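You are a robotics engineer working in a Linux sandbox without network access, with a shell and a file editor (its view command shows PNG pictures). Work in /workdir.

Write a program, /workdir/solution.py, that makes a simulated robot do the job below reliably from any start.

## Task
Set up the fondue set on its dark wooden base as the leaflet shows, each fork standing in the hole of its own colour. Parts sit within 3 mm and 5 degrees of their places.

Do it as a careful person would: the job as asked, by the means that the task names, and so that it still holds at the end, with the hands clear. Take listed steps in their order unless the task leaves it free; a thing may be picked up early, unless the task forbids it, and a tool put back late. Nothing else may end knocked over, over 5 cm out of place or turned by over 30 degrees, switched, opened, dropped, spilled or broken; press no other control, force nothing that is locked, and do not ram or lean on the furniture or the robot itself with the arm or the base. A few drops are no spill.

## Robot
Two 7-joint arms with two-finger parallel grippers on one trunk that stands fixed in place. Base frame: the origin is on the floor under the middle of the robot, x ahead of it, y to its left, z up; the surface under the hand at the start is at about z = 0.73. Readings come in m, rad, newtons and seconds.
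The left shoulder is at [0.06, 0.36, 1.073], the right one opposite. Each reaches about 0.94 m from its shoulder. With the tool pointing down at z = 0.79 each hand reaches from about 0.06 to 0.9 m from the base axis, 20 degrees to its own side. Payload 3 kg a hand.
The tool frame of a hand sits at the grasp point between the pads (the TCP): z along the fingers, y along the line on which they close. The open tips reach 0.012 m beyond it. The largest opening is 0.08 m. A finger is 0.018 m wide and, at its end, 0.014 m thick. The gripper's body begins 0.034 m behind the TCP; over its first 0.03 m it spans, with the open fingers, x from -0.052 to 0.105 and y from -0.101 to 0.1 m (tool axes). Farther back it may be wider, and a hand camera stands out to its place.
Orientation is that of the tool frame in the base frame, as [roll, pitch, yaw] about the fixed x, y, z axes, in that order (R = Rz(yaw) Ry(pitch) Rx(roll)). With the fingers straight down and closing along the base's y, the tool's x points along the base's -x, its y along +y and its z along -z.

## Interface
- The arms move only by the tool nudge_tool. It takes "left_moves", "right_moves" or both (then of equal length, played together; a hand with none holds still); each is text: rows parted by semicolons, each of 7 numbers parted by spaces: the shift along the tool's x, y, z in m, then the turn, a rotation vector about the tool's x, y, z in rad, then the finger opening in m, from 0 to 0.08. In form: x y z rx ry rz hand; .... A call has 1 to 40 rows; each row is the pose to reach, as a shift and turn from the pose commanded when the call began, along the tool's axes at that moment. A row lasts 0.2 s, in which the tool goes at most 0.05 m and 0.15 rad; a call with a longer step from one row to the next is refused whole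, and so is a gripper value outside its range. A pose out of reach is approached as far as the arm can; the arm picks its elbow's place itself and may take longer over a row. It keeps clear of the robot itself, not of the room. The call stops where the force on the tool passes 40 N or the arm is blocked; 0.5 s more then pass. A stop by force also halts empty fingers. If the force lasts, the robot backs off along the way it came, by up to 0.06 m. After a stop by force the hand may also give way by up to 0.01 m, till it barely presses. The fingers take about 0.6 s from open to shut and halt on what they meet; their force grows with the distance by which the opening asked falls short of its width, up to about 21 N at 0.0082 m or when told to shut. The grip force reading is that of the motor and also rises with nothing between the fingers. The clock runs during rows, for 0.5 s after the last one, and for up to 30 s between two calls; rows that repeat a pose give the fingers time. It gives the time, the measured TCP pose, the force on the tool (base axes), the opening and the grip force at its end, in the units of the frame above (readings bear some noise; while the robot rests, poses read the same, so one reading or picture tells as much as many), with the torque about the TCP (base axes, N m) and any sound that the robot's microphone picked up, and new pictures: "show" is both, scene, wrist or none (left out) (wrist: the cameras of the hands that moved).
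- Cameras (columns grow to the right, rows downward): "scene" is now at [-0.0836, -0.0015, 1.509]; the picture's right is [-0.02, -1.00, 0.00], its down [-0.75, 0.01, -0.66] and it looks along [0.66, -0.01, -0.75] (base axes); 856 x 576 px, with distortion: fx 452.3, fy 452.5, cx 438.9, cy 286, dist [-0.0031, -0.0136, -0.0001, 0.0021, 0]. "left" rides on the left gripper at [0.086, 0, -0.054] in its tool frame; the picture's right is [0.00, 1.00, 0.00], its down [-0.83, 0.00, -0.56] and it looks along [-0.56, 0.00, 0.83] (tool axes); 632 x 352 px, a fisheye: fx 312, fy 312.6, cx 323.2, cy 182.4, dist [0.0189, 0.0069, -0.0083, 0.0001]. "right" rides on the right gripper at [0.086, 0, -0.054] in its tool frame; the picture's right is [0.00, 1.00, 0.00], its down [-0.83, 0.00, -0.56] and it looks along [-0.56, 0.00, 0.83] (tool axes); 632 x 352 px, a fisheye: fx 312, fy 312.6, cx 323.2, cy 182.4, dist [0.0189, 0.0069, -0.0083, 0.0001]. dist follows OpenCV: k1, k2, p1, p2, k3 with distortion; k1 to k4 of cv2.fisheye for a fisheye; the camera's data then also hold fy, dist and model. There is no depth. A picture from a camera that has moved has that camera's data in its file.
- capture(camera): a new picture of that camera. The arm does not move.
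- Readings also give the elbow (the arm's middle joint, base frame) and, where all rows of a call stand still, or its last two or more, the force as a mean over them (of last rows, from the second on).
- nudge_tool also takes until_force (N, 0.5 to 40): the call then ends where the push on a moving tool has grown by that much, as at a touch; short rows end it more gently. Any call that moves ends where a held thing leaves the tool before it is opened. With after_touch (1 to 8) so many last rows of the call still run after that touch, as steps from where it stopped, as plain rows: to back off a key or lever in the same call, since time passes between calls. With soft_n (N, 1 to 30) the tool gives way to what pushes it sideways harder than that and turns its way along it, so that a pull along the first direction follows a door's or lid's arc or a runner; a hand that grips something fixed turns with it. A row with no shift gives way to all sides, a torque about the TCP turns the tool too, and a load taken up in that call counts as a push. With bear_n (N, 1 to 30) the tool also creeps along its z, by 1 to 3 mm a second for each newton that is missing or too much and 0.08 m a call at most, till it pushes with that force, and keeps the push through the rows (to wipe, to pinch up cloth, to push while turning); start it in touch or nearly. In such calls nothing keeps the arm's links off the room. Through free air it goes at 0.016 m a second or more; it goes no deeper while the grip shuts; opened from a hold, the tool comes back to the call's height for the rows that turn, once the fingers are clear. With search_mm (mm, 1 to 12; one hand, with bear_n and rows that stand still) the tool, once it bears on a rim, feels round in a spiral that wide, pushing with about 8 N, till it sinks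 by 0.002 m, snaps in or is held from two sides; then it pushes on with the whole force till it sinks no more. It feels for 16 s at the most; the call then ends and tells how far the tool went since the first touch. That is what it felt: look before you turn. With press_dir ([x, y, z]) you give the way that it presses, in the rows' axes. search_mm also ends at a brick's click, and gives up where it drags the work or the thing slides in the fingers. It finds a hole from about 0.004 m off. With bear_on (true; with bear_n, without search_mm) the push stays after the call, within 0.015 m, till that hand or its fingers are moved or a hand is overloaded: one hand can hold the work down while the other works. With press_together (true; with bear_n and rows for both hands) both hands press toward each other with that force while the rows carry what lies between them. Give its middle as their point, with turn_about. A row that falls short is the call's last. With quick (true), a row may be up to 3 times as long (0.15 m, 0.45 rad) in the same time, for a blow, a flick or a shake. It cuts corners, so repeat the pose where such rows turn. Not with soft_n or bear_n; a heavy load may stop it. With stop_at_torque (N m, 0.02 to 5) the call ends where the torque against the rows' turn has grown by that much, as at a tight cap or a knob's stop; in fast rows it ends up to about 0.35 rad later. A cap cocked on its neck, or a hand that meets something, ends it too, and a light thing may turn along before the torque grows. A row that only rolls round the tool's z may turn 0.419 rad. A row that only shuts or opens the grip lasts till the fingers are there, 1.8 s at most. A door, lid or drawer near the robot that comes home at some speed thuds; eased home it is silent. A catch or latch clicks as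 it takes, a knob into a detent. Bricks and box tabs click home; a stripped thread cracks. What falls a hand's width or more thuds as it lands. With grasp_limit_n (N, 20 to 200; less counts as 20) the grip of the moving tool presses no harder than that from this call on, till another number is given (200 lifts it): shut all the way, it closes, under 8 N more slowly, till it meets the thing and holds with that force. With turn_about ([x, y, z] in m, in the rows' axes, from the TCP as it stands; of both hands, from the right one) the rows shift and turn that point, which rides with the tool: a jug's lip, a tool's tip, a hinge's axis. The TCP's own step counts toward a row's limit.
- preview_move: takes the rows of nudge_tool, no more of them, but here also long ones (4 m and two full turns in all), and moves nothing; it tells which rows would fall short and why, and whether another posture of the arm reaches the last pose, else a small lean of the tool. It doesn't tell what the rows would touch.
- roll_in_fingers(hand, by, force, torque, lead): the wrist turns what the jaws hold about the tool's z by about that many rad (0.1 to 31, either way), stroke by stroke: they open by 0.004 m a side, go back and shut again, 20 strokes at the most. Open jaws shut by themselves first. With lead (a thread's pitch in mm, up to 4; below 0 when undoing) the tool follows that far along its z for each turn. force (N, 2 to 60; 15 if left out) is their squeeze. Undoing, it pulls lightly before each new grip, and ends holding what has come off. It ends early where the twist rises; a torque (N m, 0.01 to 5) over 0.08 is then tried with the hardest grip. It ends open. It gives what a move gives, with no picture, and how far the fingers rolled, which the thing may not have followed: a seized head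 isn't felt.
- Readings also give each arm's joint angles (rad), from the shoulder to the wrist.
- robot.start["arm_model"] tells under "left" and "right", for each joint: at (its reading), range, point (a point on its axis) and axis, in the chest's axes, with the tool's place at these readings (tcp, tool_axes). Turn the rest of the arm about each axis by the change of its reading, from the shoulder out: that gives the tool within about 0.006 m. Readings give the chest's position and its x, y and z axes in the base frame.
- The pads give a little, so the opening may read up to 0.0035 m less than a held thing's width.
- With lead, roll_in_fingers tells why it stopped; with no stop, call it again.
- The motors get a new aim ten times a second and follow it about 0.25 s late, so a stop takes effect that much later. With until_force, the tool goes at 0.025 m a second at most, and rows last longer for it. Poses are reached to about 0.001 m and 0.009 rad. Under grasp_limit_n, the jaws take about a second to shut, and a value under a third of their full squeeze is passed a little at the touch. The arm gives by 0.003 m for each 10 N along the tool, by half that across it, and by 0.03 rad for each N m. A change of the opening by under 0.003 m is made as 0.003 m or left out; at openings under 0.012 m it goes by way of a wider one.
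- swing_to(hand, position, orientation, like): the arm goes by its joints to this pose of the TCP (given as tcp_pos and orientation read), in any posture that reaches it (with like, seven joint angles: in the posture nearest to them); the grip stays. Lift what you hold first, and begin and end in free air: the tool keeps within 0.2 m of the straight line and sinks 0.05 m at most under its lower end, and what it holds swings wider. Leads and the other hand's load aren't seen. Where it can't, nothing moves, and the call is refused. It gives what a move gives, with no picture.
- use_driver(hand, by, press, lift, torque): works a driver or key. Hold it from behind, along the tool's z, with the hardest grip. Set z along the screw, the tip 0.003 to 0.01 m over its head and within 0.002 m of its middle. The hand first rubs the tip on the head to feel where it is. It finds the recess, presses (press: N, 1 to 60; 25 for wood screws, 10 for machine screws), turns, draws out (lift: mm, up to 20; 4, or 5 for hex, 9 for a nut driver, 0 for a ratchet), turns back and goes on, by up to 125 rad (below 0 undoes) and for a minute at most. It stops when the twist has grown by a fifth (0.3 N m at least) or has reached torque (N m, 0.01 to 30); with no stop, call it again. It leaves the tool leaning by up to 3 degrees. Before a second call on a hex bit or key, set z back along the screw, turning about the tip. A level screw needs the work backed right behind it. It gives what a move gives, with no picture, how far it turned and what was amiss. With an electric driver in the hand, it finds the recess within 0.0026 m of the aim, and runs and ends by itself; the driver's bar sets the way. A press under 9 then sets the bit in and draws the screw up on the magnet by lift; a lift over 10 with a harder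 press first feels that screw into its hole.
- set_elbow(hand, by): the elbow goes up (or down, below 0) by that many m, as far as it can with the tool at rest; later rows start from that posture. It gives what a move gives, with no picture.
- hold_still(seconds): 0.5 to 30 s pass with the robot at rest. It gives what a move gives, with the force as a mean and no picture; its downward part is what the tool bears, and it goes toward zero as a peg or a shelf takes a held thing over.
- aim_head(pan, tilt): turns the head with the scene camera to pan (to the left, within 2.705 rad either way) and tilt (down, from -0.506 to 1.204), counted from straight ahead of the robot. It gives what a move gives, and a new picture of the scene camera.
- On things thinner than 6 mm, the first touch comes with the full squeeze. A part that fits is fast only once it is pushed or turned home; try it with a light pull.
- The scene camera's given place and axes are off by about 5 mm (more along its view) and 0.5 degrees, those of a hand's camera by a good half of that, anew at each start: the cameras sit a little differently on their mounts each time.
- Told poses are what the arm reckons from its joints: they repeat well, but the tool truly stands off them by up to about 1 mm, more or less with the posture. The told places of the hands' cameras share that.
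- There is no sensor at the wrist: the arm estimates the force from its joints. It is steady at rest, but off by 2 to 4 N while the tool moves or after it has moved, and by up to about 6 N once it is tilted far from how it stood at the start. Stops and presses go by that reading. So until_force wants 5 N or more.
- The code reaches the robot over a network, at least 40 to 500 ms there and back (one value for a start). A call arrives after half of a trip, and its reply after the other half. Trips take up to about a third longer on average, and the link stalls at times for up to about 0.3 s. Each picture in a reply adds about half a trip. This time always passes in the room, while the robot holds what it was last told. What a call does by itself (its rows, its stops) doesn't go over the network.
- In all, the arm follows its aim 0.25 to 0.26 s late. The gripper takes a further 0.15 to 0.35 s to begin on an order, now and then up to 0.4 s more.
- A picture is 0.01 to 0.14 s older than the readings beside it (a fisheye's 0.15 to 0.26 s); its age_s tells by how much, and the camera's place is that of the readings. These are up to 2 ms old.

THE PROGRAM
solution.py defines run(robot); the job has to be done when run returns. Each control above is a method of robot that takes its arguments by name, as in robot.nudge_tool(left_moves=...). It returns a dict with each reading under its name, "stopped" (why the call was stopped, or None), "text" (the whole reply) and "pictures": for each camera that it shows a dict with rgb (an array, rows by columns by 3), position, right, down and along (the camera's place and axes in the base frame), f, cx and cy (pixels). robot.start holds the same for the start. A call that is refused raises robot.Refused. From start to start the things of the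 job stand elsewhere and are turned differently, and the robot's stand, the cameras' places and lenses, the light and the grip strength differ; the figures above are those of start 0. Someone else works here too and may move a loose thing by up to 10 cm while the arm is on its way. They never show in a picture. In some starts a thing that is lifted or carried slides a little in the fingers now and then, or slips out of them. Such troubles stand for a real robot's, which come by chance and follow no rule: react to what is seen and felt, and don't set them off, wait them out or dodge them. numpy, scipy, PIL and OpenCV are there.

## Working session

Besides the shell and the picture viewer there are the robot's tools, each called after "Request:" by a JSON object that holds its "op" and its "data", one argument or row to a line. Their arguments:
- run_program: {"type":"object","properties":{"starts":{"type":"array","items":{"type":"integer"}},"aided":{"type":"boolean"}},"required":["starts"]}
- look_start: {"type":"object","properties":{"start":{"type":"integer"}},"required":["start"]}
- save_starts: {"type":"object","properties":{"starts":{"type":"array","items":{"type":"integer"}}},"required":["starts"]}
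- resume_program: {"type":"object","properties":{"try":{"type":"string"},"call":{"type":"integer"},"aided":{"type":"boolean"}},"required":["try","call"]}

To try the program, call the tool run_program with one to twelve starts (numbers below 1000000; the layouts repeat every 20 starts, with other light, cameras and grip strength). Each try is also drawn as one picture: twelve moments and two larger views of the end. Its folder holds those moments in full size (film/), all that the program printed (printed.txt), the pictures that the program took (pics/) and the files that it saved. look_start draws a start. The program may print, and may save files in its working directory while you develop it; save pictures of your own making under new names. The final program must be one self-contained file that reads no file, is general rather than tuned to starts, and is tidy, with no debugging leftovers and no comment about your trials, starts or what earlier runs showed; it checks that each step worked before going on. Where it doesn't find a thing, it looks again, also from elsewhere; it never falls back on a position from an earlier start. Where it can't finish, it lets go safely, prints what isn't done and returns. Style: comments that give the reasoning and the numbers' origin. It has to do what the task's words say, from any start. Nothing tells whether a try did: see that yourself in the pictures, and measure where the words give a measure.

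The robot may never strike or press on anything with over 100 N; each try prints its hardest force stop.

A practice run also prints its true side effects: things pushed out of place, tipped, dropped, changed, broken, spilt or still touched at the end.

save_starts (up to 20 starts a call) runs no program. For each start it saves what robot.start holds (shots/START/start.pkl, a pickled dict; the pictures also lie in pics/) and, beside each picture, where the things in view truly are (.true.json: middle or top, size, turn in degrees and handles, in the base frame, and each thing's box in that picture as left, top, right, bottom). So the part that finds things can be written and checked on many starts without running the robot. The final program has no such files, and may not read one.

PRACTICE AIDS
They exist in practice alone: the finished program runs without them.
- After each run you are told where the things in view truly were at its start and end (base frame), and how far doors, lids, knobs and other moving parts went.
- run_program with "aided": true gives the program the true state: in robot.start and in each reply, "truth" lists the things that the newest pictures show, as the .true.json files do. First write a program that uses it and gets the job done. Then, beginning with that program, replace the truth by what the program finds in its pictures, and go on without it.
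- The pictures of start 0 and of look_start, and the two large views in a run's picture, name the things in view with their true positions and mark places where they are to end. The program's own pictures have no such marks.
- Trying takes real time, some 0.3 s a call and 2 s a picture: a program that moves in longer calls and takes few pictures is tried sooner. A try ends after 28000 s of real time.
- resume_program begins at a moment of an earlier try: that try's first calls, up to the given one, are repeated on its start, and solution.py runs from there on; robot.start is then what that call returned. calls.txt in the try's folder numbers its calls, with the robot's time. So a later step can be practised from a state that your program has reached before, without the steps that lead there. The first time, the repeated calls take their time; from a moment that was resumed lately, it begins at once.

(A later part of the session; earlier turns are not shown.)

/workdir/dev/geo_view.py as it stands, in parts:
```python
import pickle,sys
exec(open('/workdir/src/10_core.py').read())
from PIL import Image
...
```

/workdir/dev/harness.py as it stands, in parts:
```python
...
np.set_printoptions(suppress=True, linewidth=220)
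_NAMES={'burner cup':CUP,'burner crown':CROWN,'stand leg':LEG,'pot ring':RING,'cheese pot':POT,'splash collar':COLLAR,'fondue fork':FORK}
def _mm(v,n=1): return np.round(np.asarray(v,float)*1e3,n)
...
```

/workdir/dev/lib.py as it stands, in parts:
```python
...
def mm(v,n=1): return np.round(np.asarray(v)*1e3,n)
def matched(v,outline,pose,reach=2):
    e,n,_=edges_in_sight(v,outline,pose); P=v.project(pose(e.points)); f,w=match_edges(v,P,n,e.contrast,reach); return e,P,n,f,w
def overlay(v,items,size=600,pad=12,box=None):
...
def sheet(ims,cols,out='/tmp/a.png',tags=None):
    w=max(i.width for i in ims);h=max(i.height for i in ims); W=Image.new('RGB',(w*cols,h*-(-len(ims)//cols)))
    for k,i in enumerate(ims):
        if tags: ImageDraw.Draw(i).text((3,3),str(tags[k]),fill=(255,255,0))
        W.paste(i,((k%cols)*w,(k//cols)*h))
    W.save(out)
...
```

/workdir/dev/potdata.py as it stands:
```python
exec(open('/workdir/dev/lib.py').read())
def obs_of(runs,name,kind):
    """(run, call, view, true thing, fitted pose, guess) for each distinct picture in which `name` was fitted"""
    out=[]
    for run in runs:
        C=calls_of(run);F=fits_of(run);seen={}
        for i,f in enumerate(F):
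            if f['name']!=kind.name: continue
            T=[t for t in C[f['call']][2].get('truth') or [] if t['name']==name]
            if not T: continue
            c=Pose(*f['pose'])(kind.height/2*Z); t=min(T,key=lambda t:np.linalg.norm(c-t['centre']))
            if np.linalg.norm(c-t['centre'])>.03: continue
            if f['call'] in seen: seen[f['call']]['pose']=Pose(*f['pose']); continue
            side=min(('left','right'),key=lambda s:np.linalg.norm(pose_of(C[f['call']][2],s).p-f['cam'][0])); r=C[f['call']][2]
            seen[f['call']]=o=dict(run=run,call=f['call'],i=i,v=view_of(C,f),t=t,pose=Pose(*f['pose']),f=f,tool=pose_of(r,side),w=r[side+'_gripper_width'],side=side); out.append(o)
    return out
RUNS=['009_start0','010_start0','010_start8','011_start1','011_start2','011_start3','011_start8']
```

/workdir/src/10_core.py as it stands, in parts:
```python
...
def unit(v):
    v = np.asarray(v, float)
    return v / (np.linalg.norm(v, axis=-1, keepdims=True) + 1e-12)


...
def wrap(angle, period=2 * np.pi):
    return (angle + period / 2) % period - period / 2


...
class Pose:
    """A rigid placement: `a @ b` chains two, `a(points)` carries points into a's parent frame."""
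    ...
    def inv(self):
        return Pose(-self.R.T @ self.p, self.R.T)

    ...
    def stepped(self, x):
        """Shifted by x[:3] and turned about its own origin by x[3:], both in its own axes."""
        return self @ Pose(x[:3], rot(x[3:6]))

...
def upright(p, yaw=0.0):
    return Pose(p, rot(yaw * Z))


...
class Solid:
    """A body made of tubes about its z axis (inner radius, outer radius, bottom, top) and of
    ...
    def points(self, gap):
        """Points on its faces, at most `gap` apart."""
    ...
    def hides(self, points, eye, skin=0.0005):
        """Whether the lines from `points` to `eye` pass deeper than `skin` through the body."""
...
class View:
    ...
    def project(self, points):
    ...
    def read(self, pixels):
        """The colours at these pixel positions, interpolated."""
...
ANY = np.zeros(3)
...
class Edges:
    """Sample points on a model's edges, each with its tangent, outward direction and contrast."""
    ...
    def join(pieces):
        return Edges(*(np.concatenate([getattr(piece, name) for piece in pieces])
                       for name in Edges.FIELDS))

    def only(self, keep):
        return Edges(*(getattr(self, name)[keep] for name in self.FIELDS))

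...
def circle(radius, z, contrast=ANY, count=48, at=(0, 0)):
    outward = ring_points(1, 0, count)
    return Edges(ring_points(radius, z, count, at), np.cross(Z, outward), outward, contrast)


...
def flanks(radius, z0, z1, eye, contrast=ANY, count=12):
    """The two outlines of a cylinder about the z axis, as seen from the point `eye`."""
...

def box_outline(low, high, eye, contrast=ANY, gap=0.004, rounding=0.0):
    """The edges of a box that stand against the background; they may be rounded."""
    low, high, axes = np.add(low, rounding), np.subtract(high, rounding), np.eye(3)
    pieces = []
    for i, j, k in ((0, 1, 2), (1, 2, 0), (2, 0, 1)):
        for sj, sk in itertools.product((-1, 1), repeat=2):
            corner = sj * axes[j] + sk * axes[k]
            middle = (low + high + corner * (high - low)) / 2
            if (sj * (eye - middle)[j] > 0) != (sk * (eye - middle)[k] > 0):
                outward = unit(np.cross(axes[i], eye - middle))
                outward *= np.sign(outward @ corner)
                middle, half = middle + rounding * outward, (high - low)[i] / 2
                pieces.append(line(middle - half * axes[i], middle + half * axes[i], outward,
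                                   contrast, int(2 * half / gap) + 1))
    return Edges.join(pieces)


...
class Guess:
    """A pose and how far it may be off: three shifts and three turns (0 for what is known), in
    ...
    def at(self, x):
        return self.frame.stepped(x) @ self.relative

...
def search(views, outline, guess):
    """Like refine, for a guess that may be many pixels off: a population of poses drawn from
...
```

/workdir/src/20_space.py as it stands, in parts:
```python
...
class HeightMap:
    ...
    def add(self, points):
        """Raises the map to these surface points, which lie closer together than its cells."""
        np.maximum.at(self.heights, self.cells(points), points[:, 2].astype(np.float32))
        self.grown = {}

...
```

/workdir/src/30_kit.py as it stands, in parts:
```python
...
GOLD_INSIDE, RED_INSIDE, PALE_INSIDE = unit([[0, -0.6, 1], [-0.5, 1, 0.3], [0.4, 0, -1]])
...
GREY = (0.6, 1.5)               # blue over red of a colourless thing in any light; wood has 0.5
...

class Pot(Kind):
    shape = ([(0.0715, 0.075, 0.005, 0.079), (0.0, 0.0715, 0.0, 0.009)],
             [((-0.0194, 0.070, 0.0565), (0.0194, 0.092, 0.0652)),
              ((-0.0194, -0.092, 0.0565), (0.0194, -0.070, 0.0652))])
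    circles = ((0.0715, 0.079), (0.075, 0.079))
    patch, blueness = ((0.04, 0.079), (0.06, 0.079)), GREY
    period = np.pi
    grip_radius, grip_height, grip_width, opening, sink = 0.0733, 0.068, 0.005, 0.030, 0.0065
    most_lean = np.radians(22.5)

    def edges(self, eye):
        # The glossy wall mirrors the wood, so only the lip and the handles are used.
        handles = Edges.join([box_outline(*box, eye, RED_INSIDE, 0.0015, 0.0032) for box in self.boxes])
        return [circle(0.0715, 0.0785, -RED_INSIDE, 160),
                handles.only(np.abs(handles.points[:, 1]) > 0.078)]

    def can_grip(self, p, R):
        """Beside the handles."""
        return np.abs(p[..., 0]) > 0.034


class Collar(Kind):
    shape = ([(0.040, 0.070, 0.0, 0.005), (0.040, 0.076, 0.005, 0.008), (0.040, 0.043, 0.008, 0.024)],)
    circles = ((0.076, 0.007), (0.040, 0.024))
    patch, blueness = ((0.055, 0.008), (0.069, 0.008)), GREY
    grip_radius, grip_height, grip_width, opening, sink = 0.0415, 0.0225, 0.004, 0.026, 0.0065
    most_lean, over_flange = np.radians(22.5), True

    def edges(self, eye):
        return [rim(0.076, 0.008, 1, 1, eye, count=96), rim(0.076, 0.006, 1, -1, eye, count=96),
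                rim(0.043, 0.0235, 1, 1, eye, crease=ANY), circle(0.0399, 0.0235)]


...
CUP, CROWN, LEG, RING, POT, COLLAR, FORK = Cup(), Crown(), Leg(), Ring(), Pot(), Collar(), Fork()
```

View /tmp/a.png

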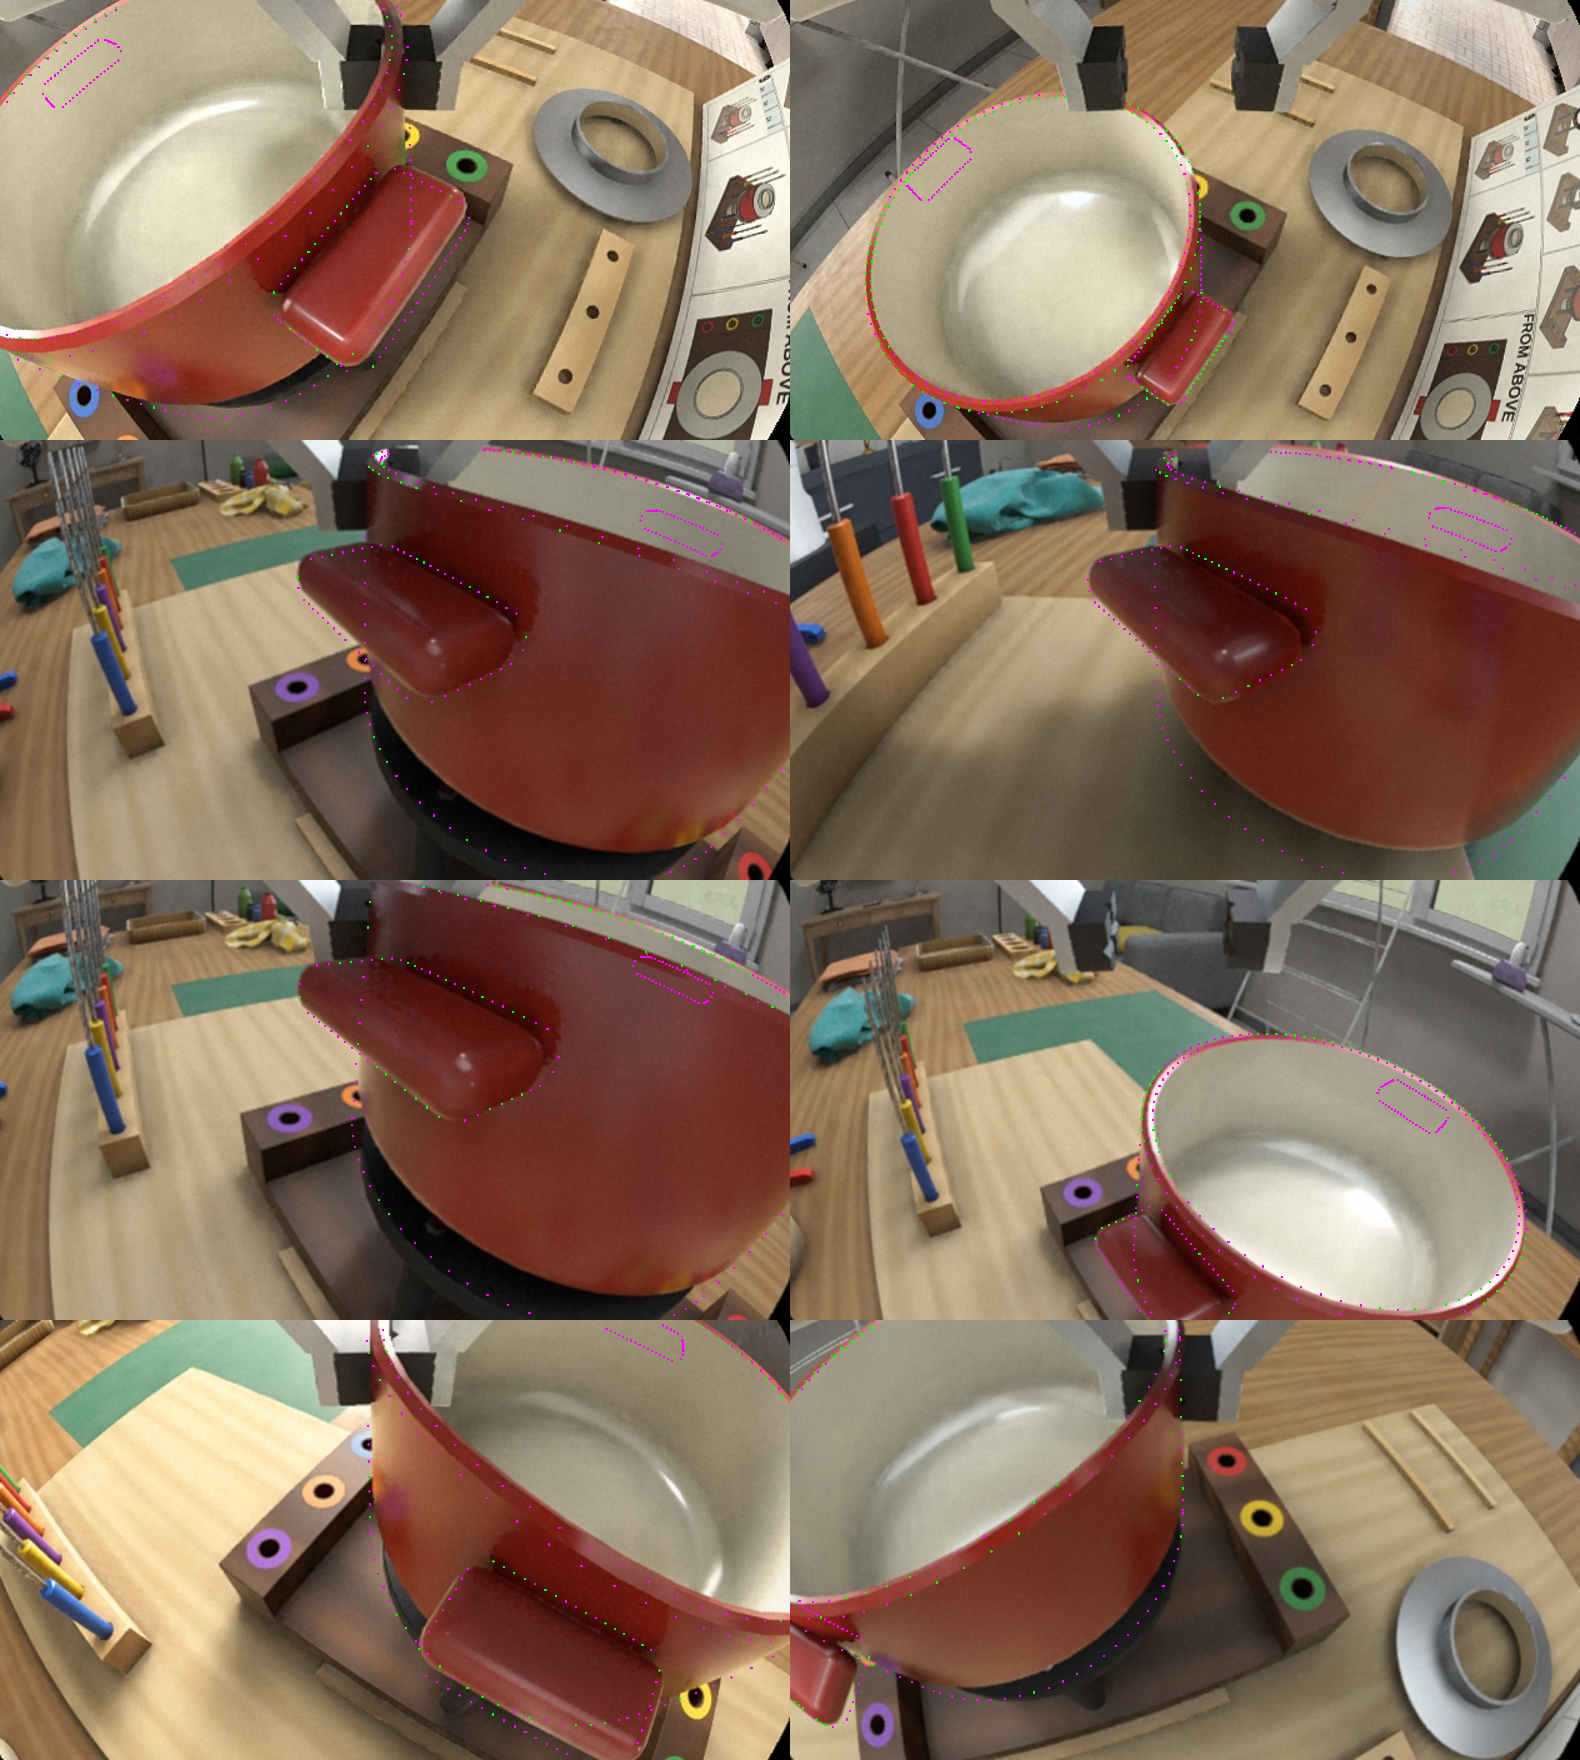

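```bash
cd /workdir && python - <<'E'
import re
s=open('src/10_core.py').read()
s=s.replace('''def box_outline(''','''def fillet(radius, z, face, rounding, eye, contrast=ANY, count=48):
    """The outline of a rounded edge between an outer wall and a face (1: up, -1: down)."""
    ring = circle(radius - rounding, z - face * rounding, count=count)
    sight = eye - ring.points
    out, up = np.sum(ring.outward * sight, 1), face * sight[:, 2]
    # The angle, from the wall's normal toward the face's, at which the line of sight grazes it.
    graze = np.arccos(np.minimum(rounding / np.hypot(out, up), 1))
    angle = wrap(np.arctan2(up, out) + np.where(out > up, graze, -graze))[:, None]
    normals = np.cos(angle) * ring.outward + np.sin(angle) * face * Z
    edges = Edges(ring.points + rounding * normals, unit(np.cross(normals, sight)), normals, contrast)
    return edges.only((angle[:, 0] > 0) & (angle[:, 0] < np.pi / 2))


def box_outline(''',1)
open('src/10_core.py','w').write(s)
E
cat > dev/shapefit.py <<'E'
exec(open('/workdir/dev/potdata.py').read())
from scipy.spatial import cKDTree
def shape_fit(obs,model,par,sig,psig,rounds=(6,4,3,2,2),names=None):
    """obs: list of [view, prior pose(centre frame), offset]; model(par,eye)->list of Edges (already self-occluded)."""
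    par=dict(par); keys=[k for k in par if sig.get(k,0)]; xs=[np.zeros(6) for _ in obs]; p0=dict(par); n=len(keys)
    for reach in rounds:
        rows=[]
        for (v,g),x in zip(obs,xs):
            pose=g.at(x); eye=pose.inv()(v.pose.p); pcs=model(par,eye); pert=[model({**par,k:par[k]+1e-4},eye) for k in keys]; J=[];R=[];W=[];I=[]
            for pi,pc in enumerate(pcs):
                if not len(pc.points): continue
                e,P,nn,f,w=matched(v,lambda _:pc,pose,reach)
                if not len(P): continue
                j=np.zeros((len(P),n+6))
                for a in range(n):
                    q=pert[a][pi].points
                    if not len(q): continue
                    d,i=cKDTree(q).query(e.points); j[:,a]=np.where(d<4e-4,np.sum((v.project(pose(q[i]))-P)*nn,1)/1e-4,0)
                for a in range(6): j[:,n+a]=np.sum((v.project(g.at(x+1e-5*np.eye(6)[a])(e.points))-P)*nn,1)/1e-5
                J.append(j);R.append(np.sum((f-P)*nn,1));W.append(w);I+=[pi]*len(P)
            rows.append((np.concatenate(J),np.concatenate(R),np.concatenate(W),np.array(I)))
        N=n+6*len(obs); d=np.zeros(N); sg=np.r_[[sig[k] for k in keys],np.concatenate([g.sigma+1e-7 for _,g in obs])]; cur=np.r_[[par[k]-p0[k] for k in keys],np.concatenate(xs)]
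        for sc in (reach/2,reach/3,reach/4,reach/4):
            H=np.diag(sg**-2.);b=-cur/sg**2
            for oi,(J,r,W,I) in enumerate(rows):
                ix=np.r_[np.arange(n),n+6*oi+np.arange(6)]; w=.25*W/(1+((r-J@d[ix])/sc)**2)**2; H[np.ix_(ix,ix)]+=J.T@(w[:,None]*J); b[ix]+=J.T@(w*r)
            d=np.linalg.solve(H,b)
        for a,k in enumerate(keys): par[k]+=d[a]
        xs=[x+d[n+6*i:n+6*i+6] for i,x in enumerate(xs)]
        print(reach,{k:round(float(par[k])*1e3,2) for k in keys})
    res=np.concatenate([r-J@d[np.r_[np.arange(n),n+6*oi+np.arange(6)]] for oi,(J,r,W,I) in enumerate(rows)]); W=np.concatenate([r[2] for r in rows]); I=np.concatenate([r[3] for r in rows])
    for pi in np.unique(I): m=I==pi; print('  piece',pi,'n',m.sum(),'sup %.2f'%np.mean(W[m]*(np.abs(res[m])<1)),'w %.2f'%W[m].mean(),'mad %.2f'%np.median(np.abs(res[m])))
    return par,[g.at(x) for (_,g),x in zip(obs,xs)]
E
cat > /tmp/pf.py <<'E'
exec(open('/workdir/dev/shapefit.py').read())
O=obs_of(RUNS,'cheese pot',POT)
sel=[0,1,2,6,8,14,35,38,39,40,41,42,45,47,53,56,57,61,64,65,67,70,71,72,73,75,76,81,83,87,90,93,95,97,105,110,113,114,116,119,121,122,123,124,127,128,129,134,141,143,148,151,158]
def tp(o):
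    P=upright(o['t']['centre'],np.radians(o['t']['yaw'])); t=.003 if o['t']['tilt']==0 and o['w']>.02 else .01+np.radians(o['t']['tilt'])*.7
    return Guess(P@Pose(-POT.height/2*Z),[.001,.001,.0006,t,t,.006],P)
LIP=unit([1,-2,1.5])
def model(p,eye):
    box=[((-p['hx'],.070,p['hz0']),(p['hx'],p['hy'],p['hz1'])),((-p['hx'],-p['hy'],p['hz0']),(p['hx'],-.070,p['hz1']))]
    S=Solid([(.0725,.074,.03,.078),(0,.066,.014,.03)],[np.add(b,[[.0012]*3,[-.0012]*3]) for b in box])
    H=Edges.join([box_outline(*b,eye,ANY,.0015,p['hr']) for b in box]); H=H.only(np.abs(H.points[:,1])>.078)
    lip=circle(p['ri'],p['zi'],LIP,160)
    pcs=[lip,fillet(p['ro'],p['zo'],1,p['ao'],eye,ANY,160),flanks(p['ro'],p['zb']+p['ab'],.077,eye,ANY,25),fillet(p['ro'],p['zb'],-1,p['ab'],eye,ANY,160),H]
    return [e.only(~S.hides(e.points,eye)) for e in pcs]
par=dict(ri=.0715,zi=.0782,ro=.075,zo=.079,ao=.001,zb=.006,ab=.018,hx=.0194,hy=.092,hz0=.0565,hz1=.0652,hr=.0032)
sig=dict(ri=.001,zi=.001,ro=.001,zo=.001,ao=.001,zb=.004,ab=.01,hx=.002,hy=.001,hz0=.002,hz1=.002,hr=.001)
obs=[(O[k]['v'],tp(O[k])) for k in sel]
par,poses=shape_fit(obs,model,par,sig,None,(8,6,4,3,2,2))
for k,p in zip(sel,poses): o=O[k]; print(k,o['run'],o['side'],'w%.0f'%(o['w']*1e3),mm(p(POT.height/2*Z)-o['t']['centre']),'%.1f'%np.degrees(p.tilt),o['t']['tilt'],'%.1f'%(np.degrees(wrap(p.yaw-np.radians(o['t']['yaw'])))))
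ims=[overlay(O[k]['v'],[(lambda e:Edges.join(model(par,e)),poses[sel.index(k)])],size=790,box=[0,0,632,352]) for k in (2,6,45,53,67,70,116,134)]
sheet(ims,2)
E
time python /tmp/pf.py
```

```text
8 {'ri': 70.93, 'zi': 78.18, 'ro': 74.44, 'zo': 79.89, 'ao': 2.36, 'zb': 9.14, 'ab': 15.43, 'hx': 19.9, 'hy': 92.01, 'hz0': 57.29, 'hz1': 66.6, 'hr': 4.34}
6 {'ri': 70.89, 'zi': 78.27, 'ro': 74.4, 'zo': 80.09, 'ao': 2.54, 'zb': 9.53, 'ab': 14.95, 'hx': 20.0, 'hy': 92.1, 'hz0': 57.57, 'hz1': 66.75, 'hr': 4.36}
4 {'ri': 70.89, 'zi': 78.28, 'ro': 74.41, 'zo': 80.12, 'ao': 2.46, 'zb': 9.44, 'ab': 15.04, 'hx': 20.0, 'hy': 92.09, 'hz0': 57.66, 'hz1': 66.72, 'hr': 4.18}
3 {'ri': 70.88, 'zi': 78.29, 'ro': 74.43, 'zo': 80.12, 'ao': 2.45, 'zb': 9.41, 'ab': 15.09, 'hx': 20.01, 'hy': 92.08, 'hz0': 57.61, 'hz1': 66.73, 'hr': 4.22}
2 {'ri': 70.86, 'zi': 78.29, 'ro': 74.43, 'zo': 80.1, 'ao': 2.43, 'zb': 9.39, 'ab': 15.11, 'hx': 20.02, 'hy': 92.05, 'hz0': 57.53, 'hz1': 66.71, 'hr': 4.23}
2 {'ri': 70.85, 'zi': 78.29, 'ro': 74.44, 'zo': 80.09, 'ao': 2.41, 'zb': 9.39, 'ab': 15.13, 'hx': 20.02, 'hy': 92.03, 'hz0': 57.51, 'hz1': 66.7, 'hr': 4.23}
  piece 0 n 6000 sup 0.18 w 0.20 mad 0.45
  piece 1 n 3757 sup 0.79 w 0.96 mad 0.32
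  piece 2 n 1885 sup 0.65 w 0.86 mad 0.55
  piece 3 n 1614 sup 0.86 w 0.95 mad 0.30
  piece 4 n 1628 sup 0.76 w 0.93 mad 0.31
0 009_start0 left w30 [-0.1  0.7  0.6] 0.1 0 -0.0
1 009_start0 left w5 [-0.  -1.1 -0.2] 1.6 3 0.0
2 009_start0 left w5 [ 1.2 -0.1  1. ] 0.3 0 0.1
6 009_start0 left w30 [ 0.8 -0.   0.5] 0.1 0 0.1
8 009_start0 left w5 [-0.6 -1.  -0.3] 1.4 3 -0.0
14 009_start0 left w30 [0.7 0.4 0.7] 0.1 0 -0.0
35 010_start0 left w5 [-0.1 -1.1 -0.1] 1.5 3 -0.0
38 010_start0 left w30 [ 1.  -0.2  0.4] 0.1 0 0.1
39 011_start1 left w30 [-1.4 -0.5 -0. ] 0.1 0 0.0
40 011_start1 right w30 [ 0.5  0.1 -0.2] 0.0 0 0.1
41 011_start1 right w30 [ 0.1  0.3 -0.4] 0.1 0 0.1
42 011_start1 right w4 [0.6 0.8 0.5] 2.2 2 -0.1
45 011_start1 right w4 [ 0.1  0.1 -0.1] 0.1 0 0.1
47 011_start1 right w4 [-0.   0.8  0. ] 1.1 1 -0.1
53 011_start1 right w4 [-0.   0.4 -0.3] 2.4 2 -0.0
56 011_start1 right w30 [ 0.4  0.1 -0.4] 0.1 0 0.1
57 011_start1 right w4 [ 0.4  0.2 -0.2] 1.0 1 0.1
61 011_start1 right w4 [ 0.1  0.5 -0.3] 0.6 1 0.1
64 011_start1 right w30 [ 0.6  0.4 -0.3] 0.0 0 0.1
65 011_start1 right w6 [0.6 0.5 0. ] 1.5 5 0.0
67 011_start1 right w6 [-0.2  0.2 -0.2] 0.5 0 0.1
70 011_start1 right w30 [ 0.1 -0.2 -0.4] 0.0 0 0.1
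71 011_start2 right w30 [-0.8 -0.3 -0.5] 0.0 0 0.2
72 011_start2 right w30 [ 0.5 -0.4 -0.1] 0.1 0 0.1
73 011_start2 left w30 [-1.4  0.3 -0.3] 0.0 0 0.1
75 011_start2 right w30 [-1.1 -0.4 -1.1] 0.0 0 0.1
76 011_start2 right w4 [-0.8 -0.1  0.1] 1.4 2 -0.2
81 011_start2 right w30 [-0.8 -0.7 -0.6] 0.0 0 -0.1
83 011_start2 right w4 [-0.1 -0.   0.5] 1.4 2 -0.0
87 011_start2 right w30 [-0.3 -0.6 -0.3] 0.0 0 -0.1
90 011_start2 right w4 [ 0.3 -0.3  0.1] 1.4 2 0.0
93 011_start2 right w4 [-0.  -0.5 -0.2] 2.6 3 -0.0
95 011_start2 right w30 [-0.2 -1.  -0.7] 0.1 0 -0.0
97 011_start2 right w5 [ 0.1 -0.5 -0. ] 1.2 1 0.0
105 011_start2 right w5 [-0.3 -0.3  0.1] 1.1 2 -0.0
110 011_start2 right w4 [ 0.1 -0.7  0.1] 0.8 2 -0.0
113 011_start2 right w30 [-0.4 -1.1 -0.5] 0.0 0 0.1
114 011_start3 left w30 [ 0.5 -0.4  0.2] 0.1 0 -0.2
116 011_start3 left w4 [ 0.9 -0.2  0.6] 0.1 0 0.0
119 011_start3 left w30 [ 0.6 -0.1  0.2] 0.0 0 0.1
121 011_start8 left w30 [ 1.2 -0.3 -0.4] 0.1 0 0.0
122 011_start8 left w30 [ 0.  -0.1  0.9] 0.1 0 -0.0
123 011_start8 left w30 [-0.4 -0.4  0.4] 0.0 0 -0.0
124 011_start8 left w4 [ 0.4 -0.5  0.2] 0.9 1 0.0
127 011_start8 left w30 [ 0.1 -0.1  0.7] 0.1 0 -0.0
128 011_start8 right w30 [ 0.1 -0.4  0.1] 0.0 0 -0.1
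129 011_start8 right w4 [ 0.2 -0.9 -0.2] 1.1 1 0.0
134 011_start8 right w4 [-0.  -0.9 -0.2] 0.4 0 -0.0
141 011_start8 right w30 [-0.1 -0.7  0. ] 0.0 0 -0.0
143 011_start8 right w4 [ 0.  -0.5  0.3] 1.0 2 -0.0
148 011_start8 right w30 [-0.9 -1.4 -0. ] 0.0 0 0.0
151 011_start8 right w4 [-0.1 -0.5  0.4] 0.7 1 -0.1
158 011_start8 right w4 [-0.4 -1.4  0.5] 1.1 2 -0.0
real	0m17.273s
user	0m16.626s
sys	0m0.808s
```

View /tmp/a.png

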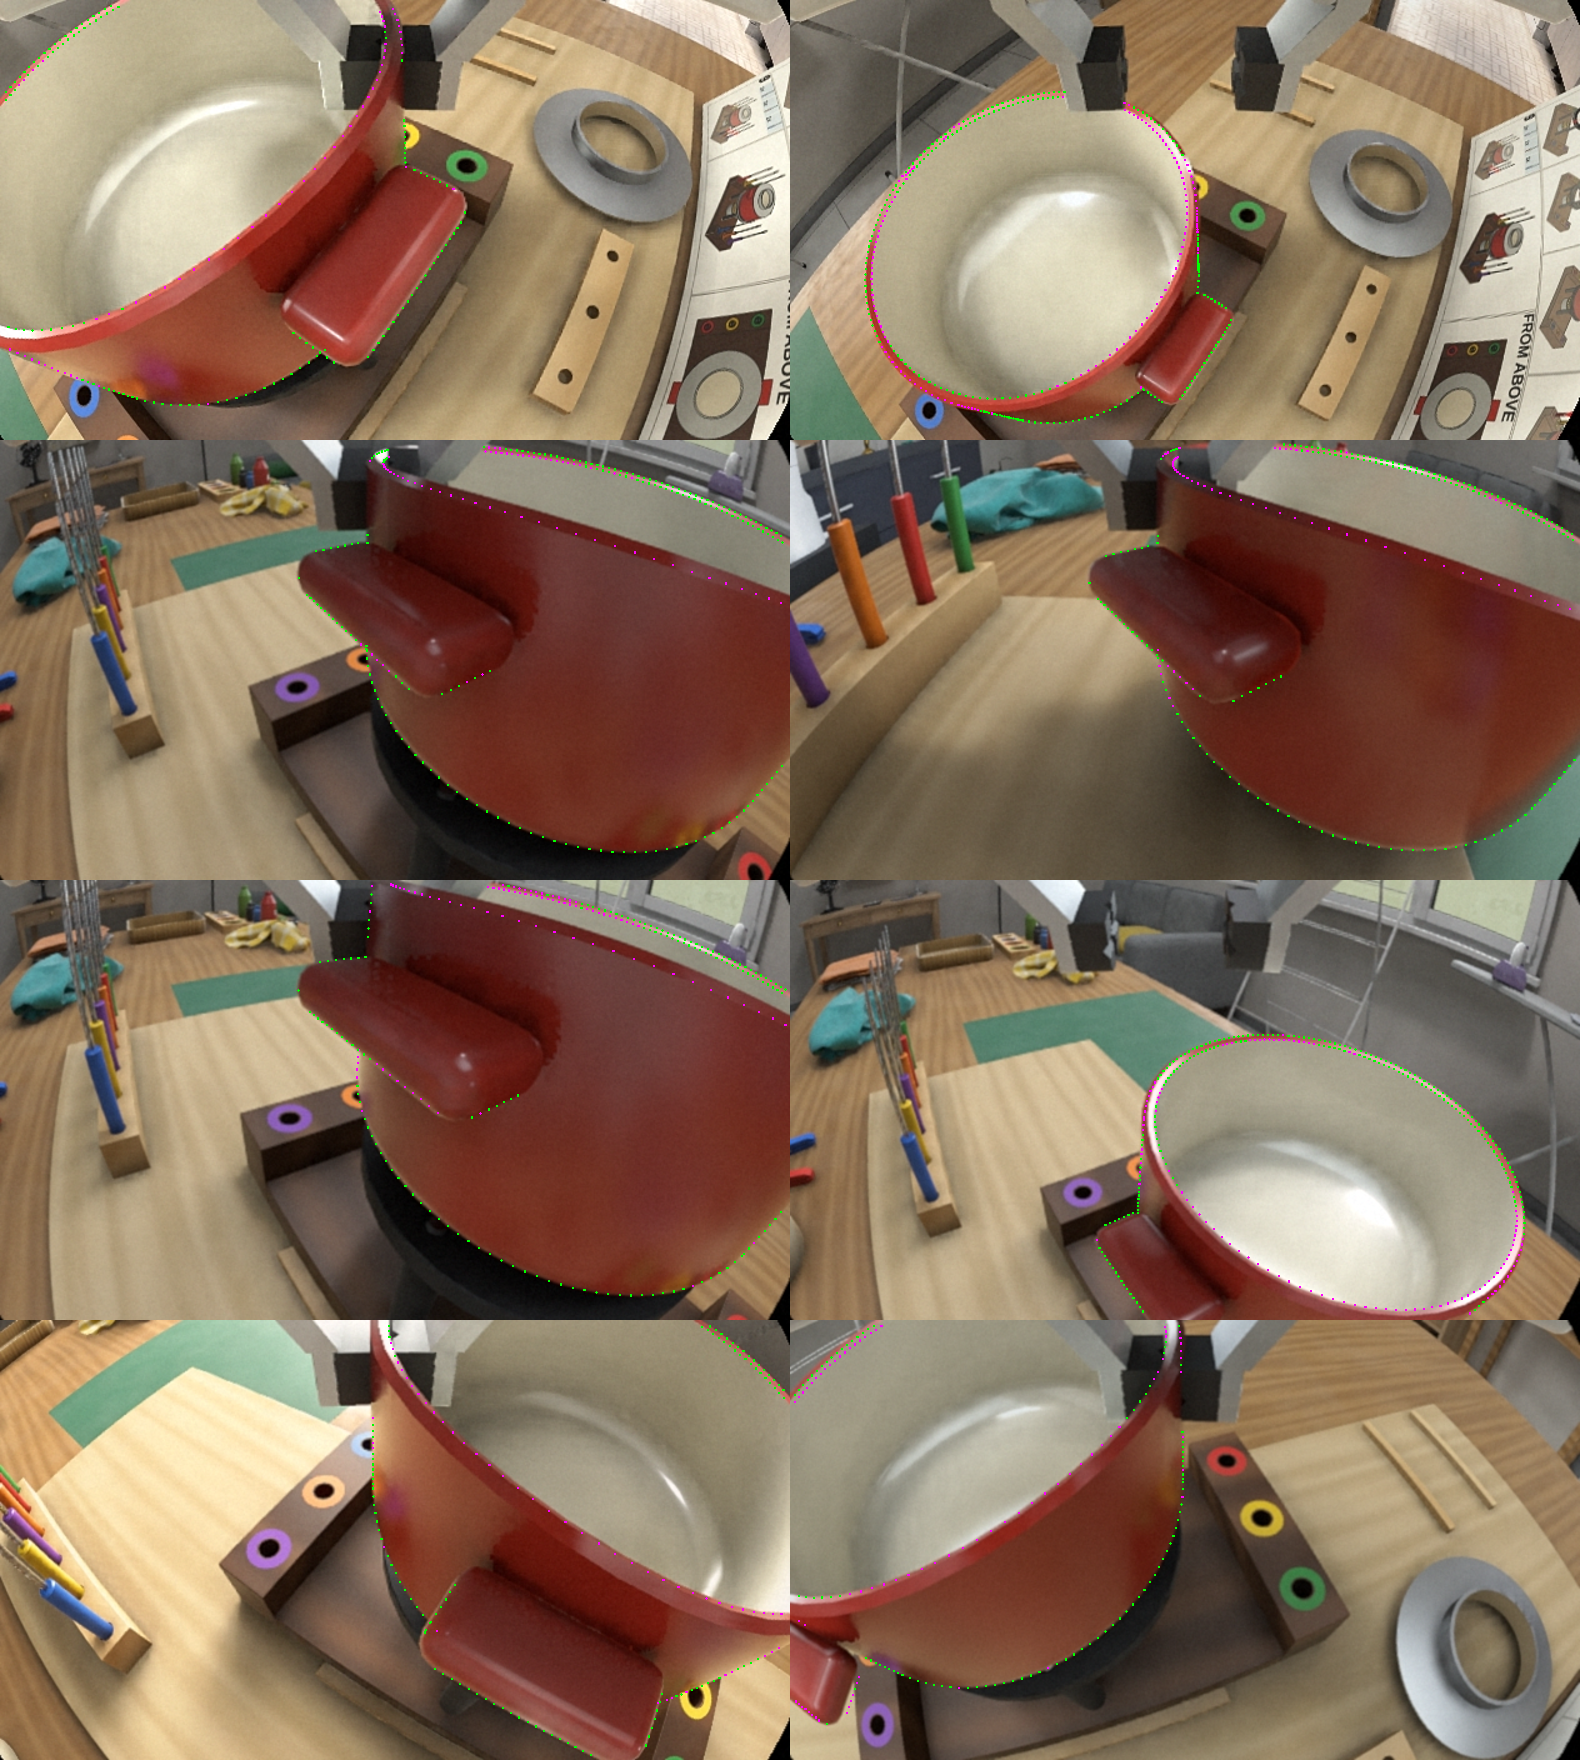

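```bash
cd /workdir && python - <<'E'
s=open('src/30_kit.py').read()
a=s.index('class Pot(Kind):'); b=s.index('class Collar(Kind):')
s=s[:a]+'''class Pot(Kind):
    shape = ([(0.0712, 0.0745, 0.024, 0.0795), (0.0, 0.069, 0.013, 0.024), (0.0, 0.046, 0.0, 0.013)],
             [((-0.019, 0.070, 0.0585), (0.019, 0.091, 0.0657)),
              ((-0.019, -0.091, 0.0585), (0.019, -0.070, 0.0657))])
    circles = ((0.071, 0.079), (0.0745, 0.079))
    patch, blueness = ((0.04, 0.079), (0.06, 0.079)), GREY
    period = np.pi
    grip_radius, grip_height, grip_width, opening, sink = 0.073, 0.068, 0.004, 0.030, 0.0065
    most_lean = np.radians(22.5)

    def round_edges(self, eye):
        return [circle(0.071, 0.0783, -RED_INSIDE, 120), fillet(0.0744, 0.080, 1, 0.0024, eye, count=120),
                flanks(0.0744, 0.025, 0.070, eye, count=16),
                fillet(0.0744, 0.0094, -1, 0.015, eye, count=120)]

    def marks(self, eye):
        # The boxes above are the handles' cores; their skins lie 1 mm further out, rounded.
        handles = Edges.join([box_outline(low - 0.001, high + 0.001, eye, ANY, 0.0015, 0.0042)
                              for low, high in self.boxes])
        return handles.only(np.abs(handles.points[:, 1]) > 0.078)

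    def edges(self, eye):
        return self.round_edges(eye) + [self.marks(eye)]

    def can_grip(self, p, R):
        """Beside a handle, and with the camera on that side, so that it sees the handle."""
        beside = np.abs(p[..., 0])
        return (beside > 0.034) & (beside < 0.064) & (R[..., 0, 0] * p[..., 0] < 0)


'''+s[b:]
open('src/30_kit.py','w').write(s)
E
cat > dev/t_pot.py <<'E'
exec(open('/workdir/dev/potdata.py').read())
O=obs_of(RUNS,'cheese pot',POT); rng=np.random.default_rng(1)
def trial(tag):
    E=[];rng=np.random.default_rng(1)
    for k,o in enumerate(O):
        if k%2: continue
        P=upright(o['t']['centre'],np.radians(o['t']['yaw']))@Pose(-.0395*Z); v=o['v']
        if o['w']<.02:
            g=Guess(P,[.002,.001,.0015,.025,.04,.03],o['tool']); g=Guess(g.at(rng.normal(size=6)*g.sigma),g.sigma,o['tool']); f=search([v],POT.outline,g)
        else:
            P=P.stepped(rng.normal(size=6)*[.003,.003,.002,.02,.02,.01]); f=search([v],POT.outline,Guess(P,[.005,.005,.004,.1,.1,.03],P@Pose(.079*Z)))
        E.append([k,o['w']<.02,f.support,f.in_view,*mm(f.pose(.0395*Z)-o['t']['centre']),np.degrees(f.pose.tilt)-o['t']['tilt'],np.degrees(wrap(f.pose.yaw-np.radians(o['t']['yaw'])))])
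    E=np.array(E)
    for h in (0,1): e=E[E[:,1]==h]; print(tag,'held' if h else 'rest',len(e),'sup min %.2f med %.2f'%(e[:,2].min(),np.median(e[:,2])),'view %.2f'%e[:,3].min(),'rms',np.sqrt((e[:,4:]**2).mean(0)).round(2),'max',np.abs(e[:,4:]).max(0).round(1))
    return E
if __name__=='__main__':
    base=Pot.round_edges
    trial('lip red')
    Pot.round_edges=lambda s,e:base(s,e)[1:]; trial('no lip')
    Pot.round_edges=lambda s,e:[circle(0.0708,0.0783,unit([1,-1.2,.4]),120)]+base(s,e)[1:]; trial('lip r-g')
    Pot.round_edges=lambda s,e:[circle(0.0708,0.0783,ANY,120)]+base(s,e)[1:]; trial('lip any')
E
time python dev/t_pot.py
```

```text
lip red rest 24 sup min 0.63 med 0.77 view 0.81 rms [0.64 0.64 0.7  0.51 0.67] max [1.4 1.5 1.4 1.2 1.5]
lip red held 58 sup min 0.62 med 0.73 view 0.36 rms [0.52 0.68 1.08 0.56 0.61] max [1.3 1.5 2.  1.5 2.1]
no lip rest 24 sup min 0.59 med 0.87 view 0.65 rms [0.92 1.28 0.71 1.22 0.58] max [2.4 4.5 1.6 2.8 1.1]
no lip held 58 sup min 0.61 med 0.87 view 0.35 rms [0.61 0.65 0.96 0.56 0.67] max [1.5 1.5 2.  1.4 2. ]
lip r-g rest 24 sup min 0.62 med 0.73 view 0.80 rms [0.7  0.65 0.58 0.44 0.42] max [2.  1.6 1.2 1.2 1. ]
lip r-g held 58 sup min 0.49 med 0.77 view 0.36 rms [0.51 0.68 1.05 0.39 0.59] max [1.5 1.5 2.2 0.9 2. ]
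lip any rest 24 sup min 0.69 med 0.83 view 0.80 rms [0.61 0.66 0.76 0.55 0.96] max [1.3 1.6 1.5 1.3 3.7]
lip any held 58 sup min 0.45 med 0.87 view 0.34 rms [0.56 0.71 1.21 0.66 0.65] max [1.5 1.7 2.3 2.6 2.2]
real	0m46.587s
user	0m46.122s
sys	0m0.937s
```

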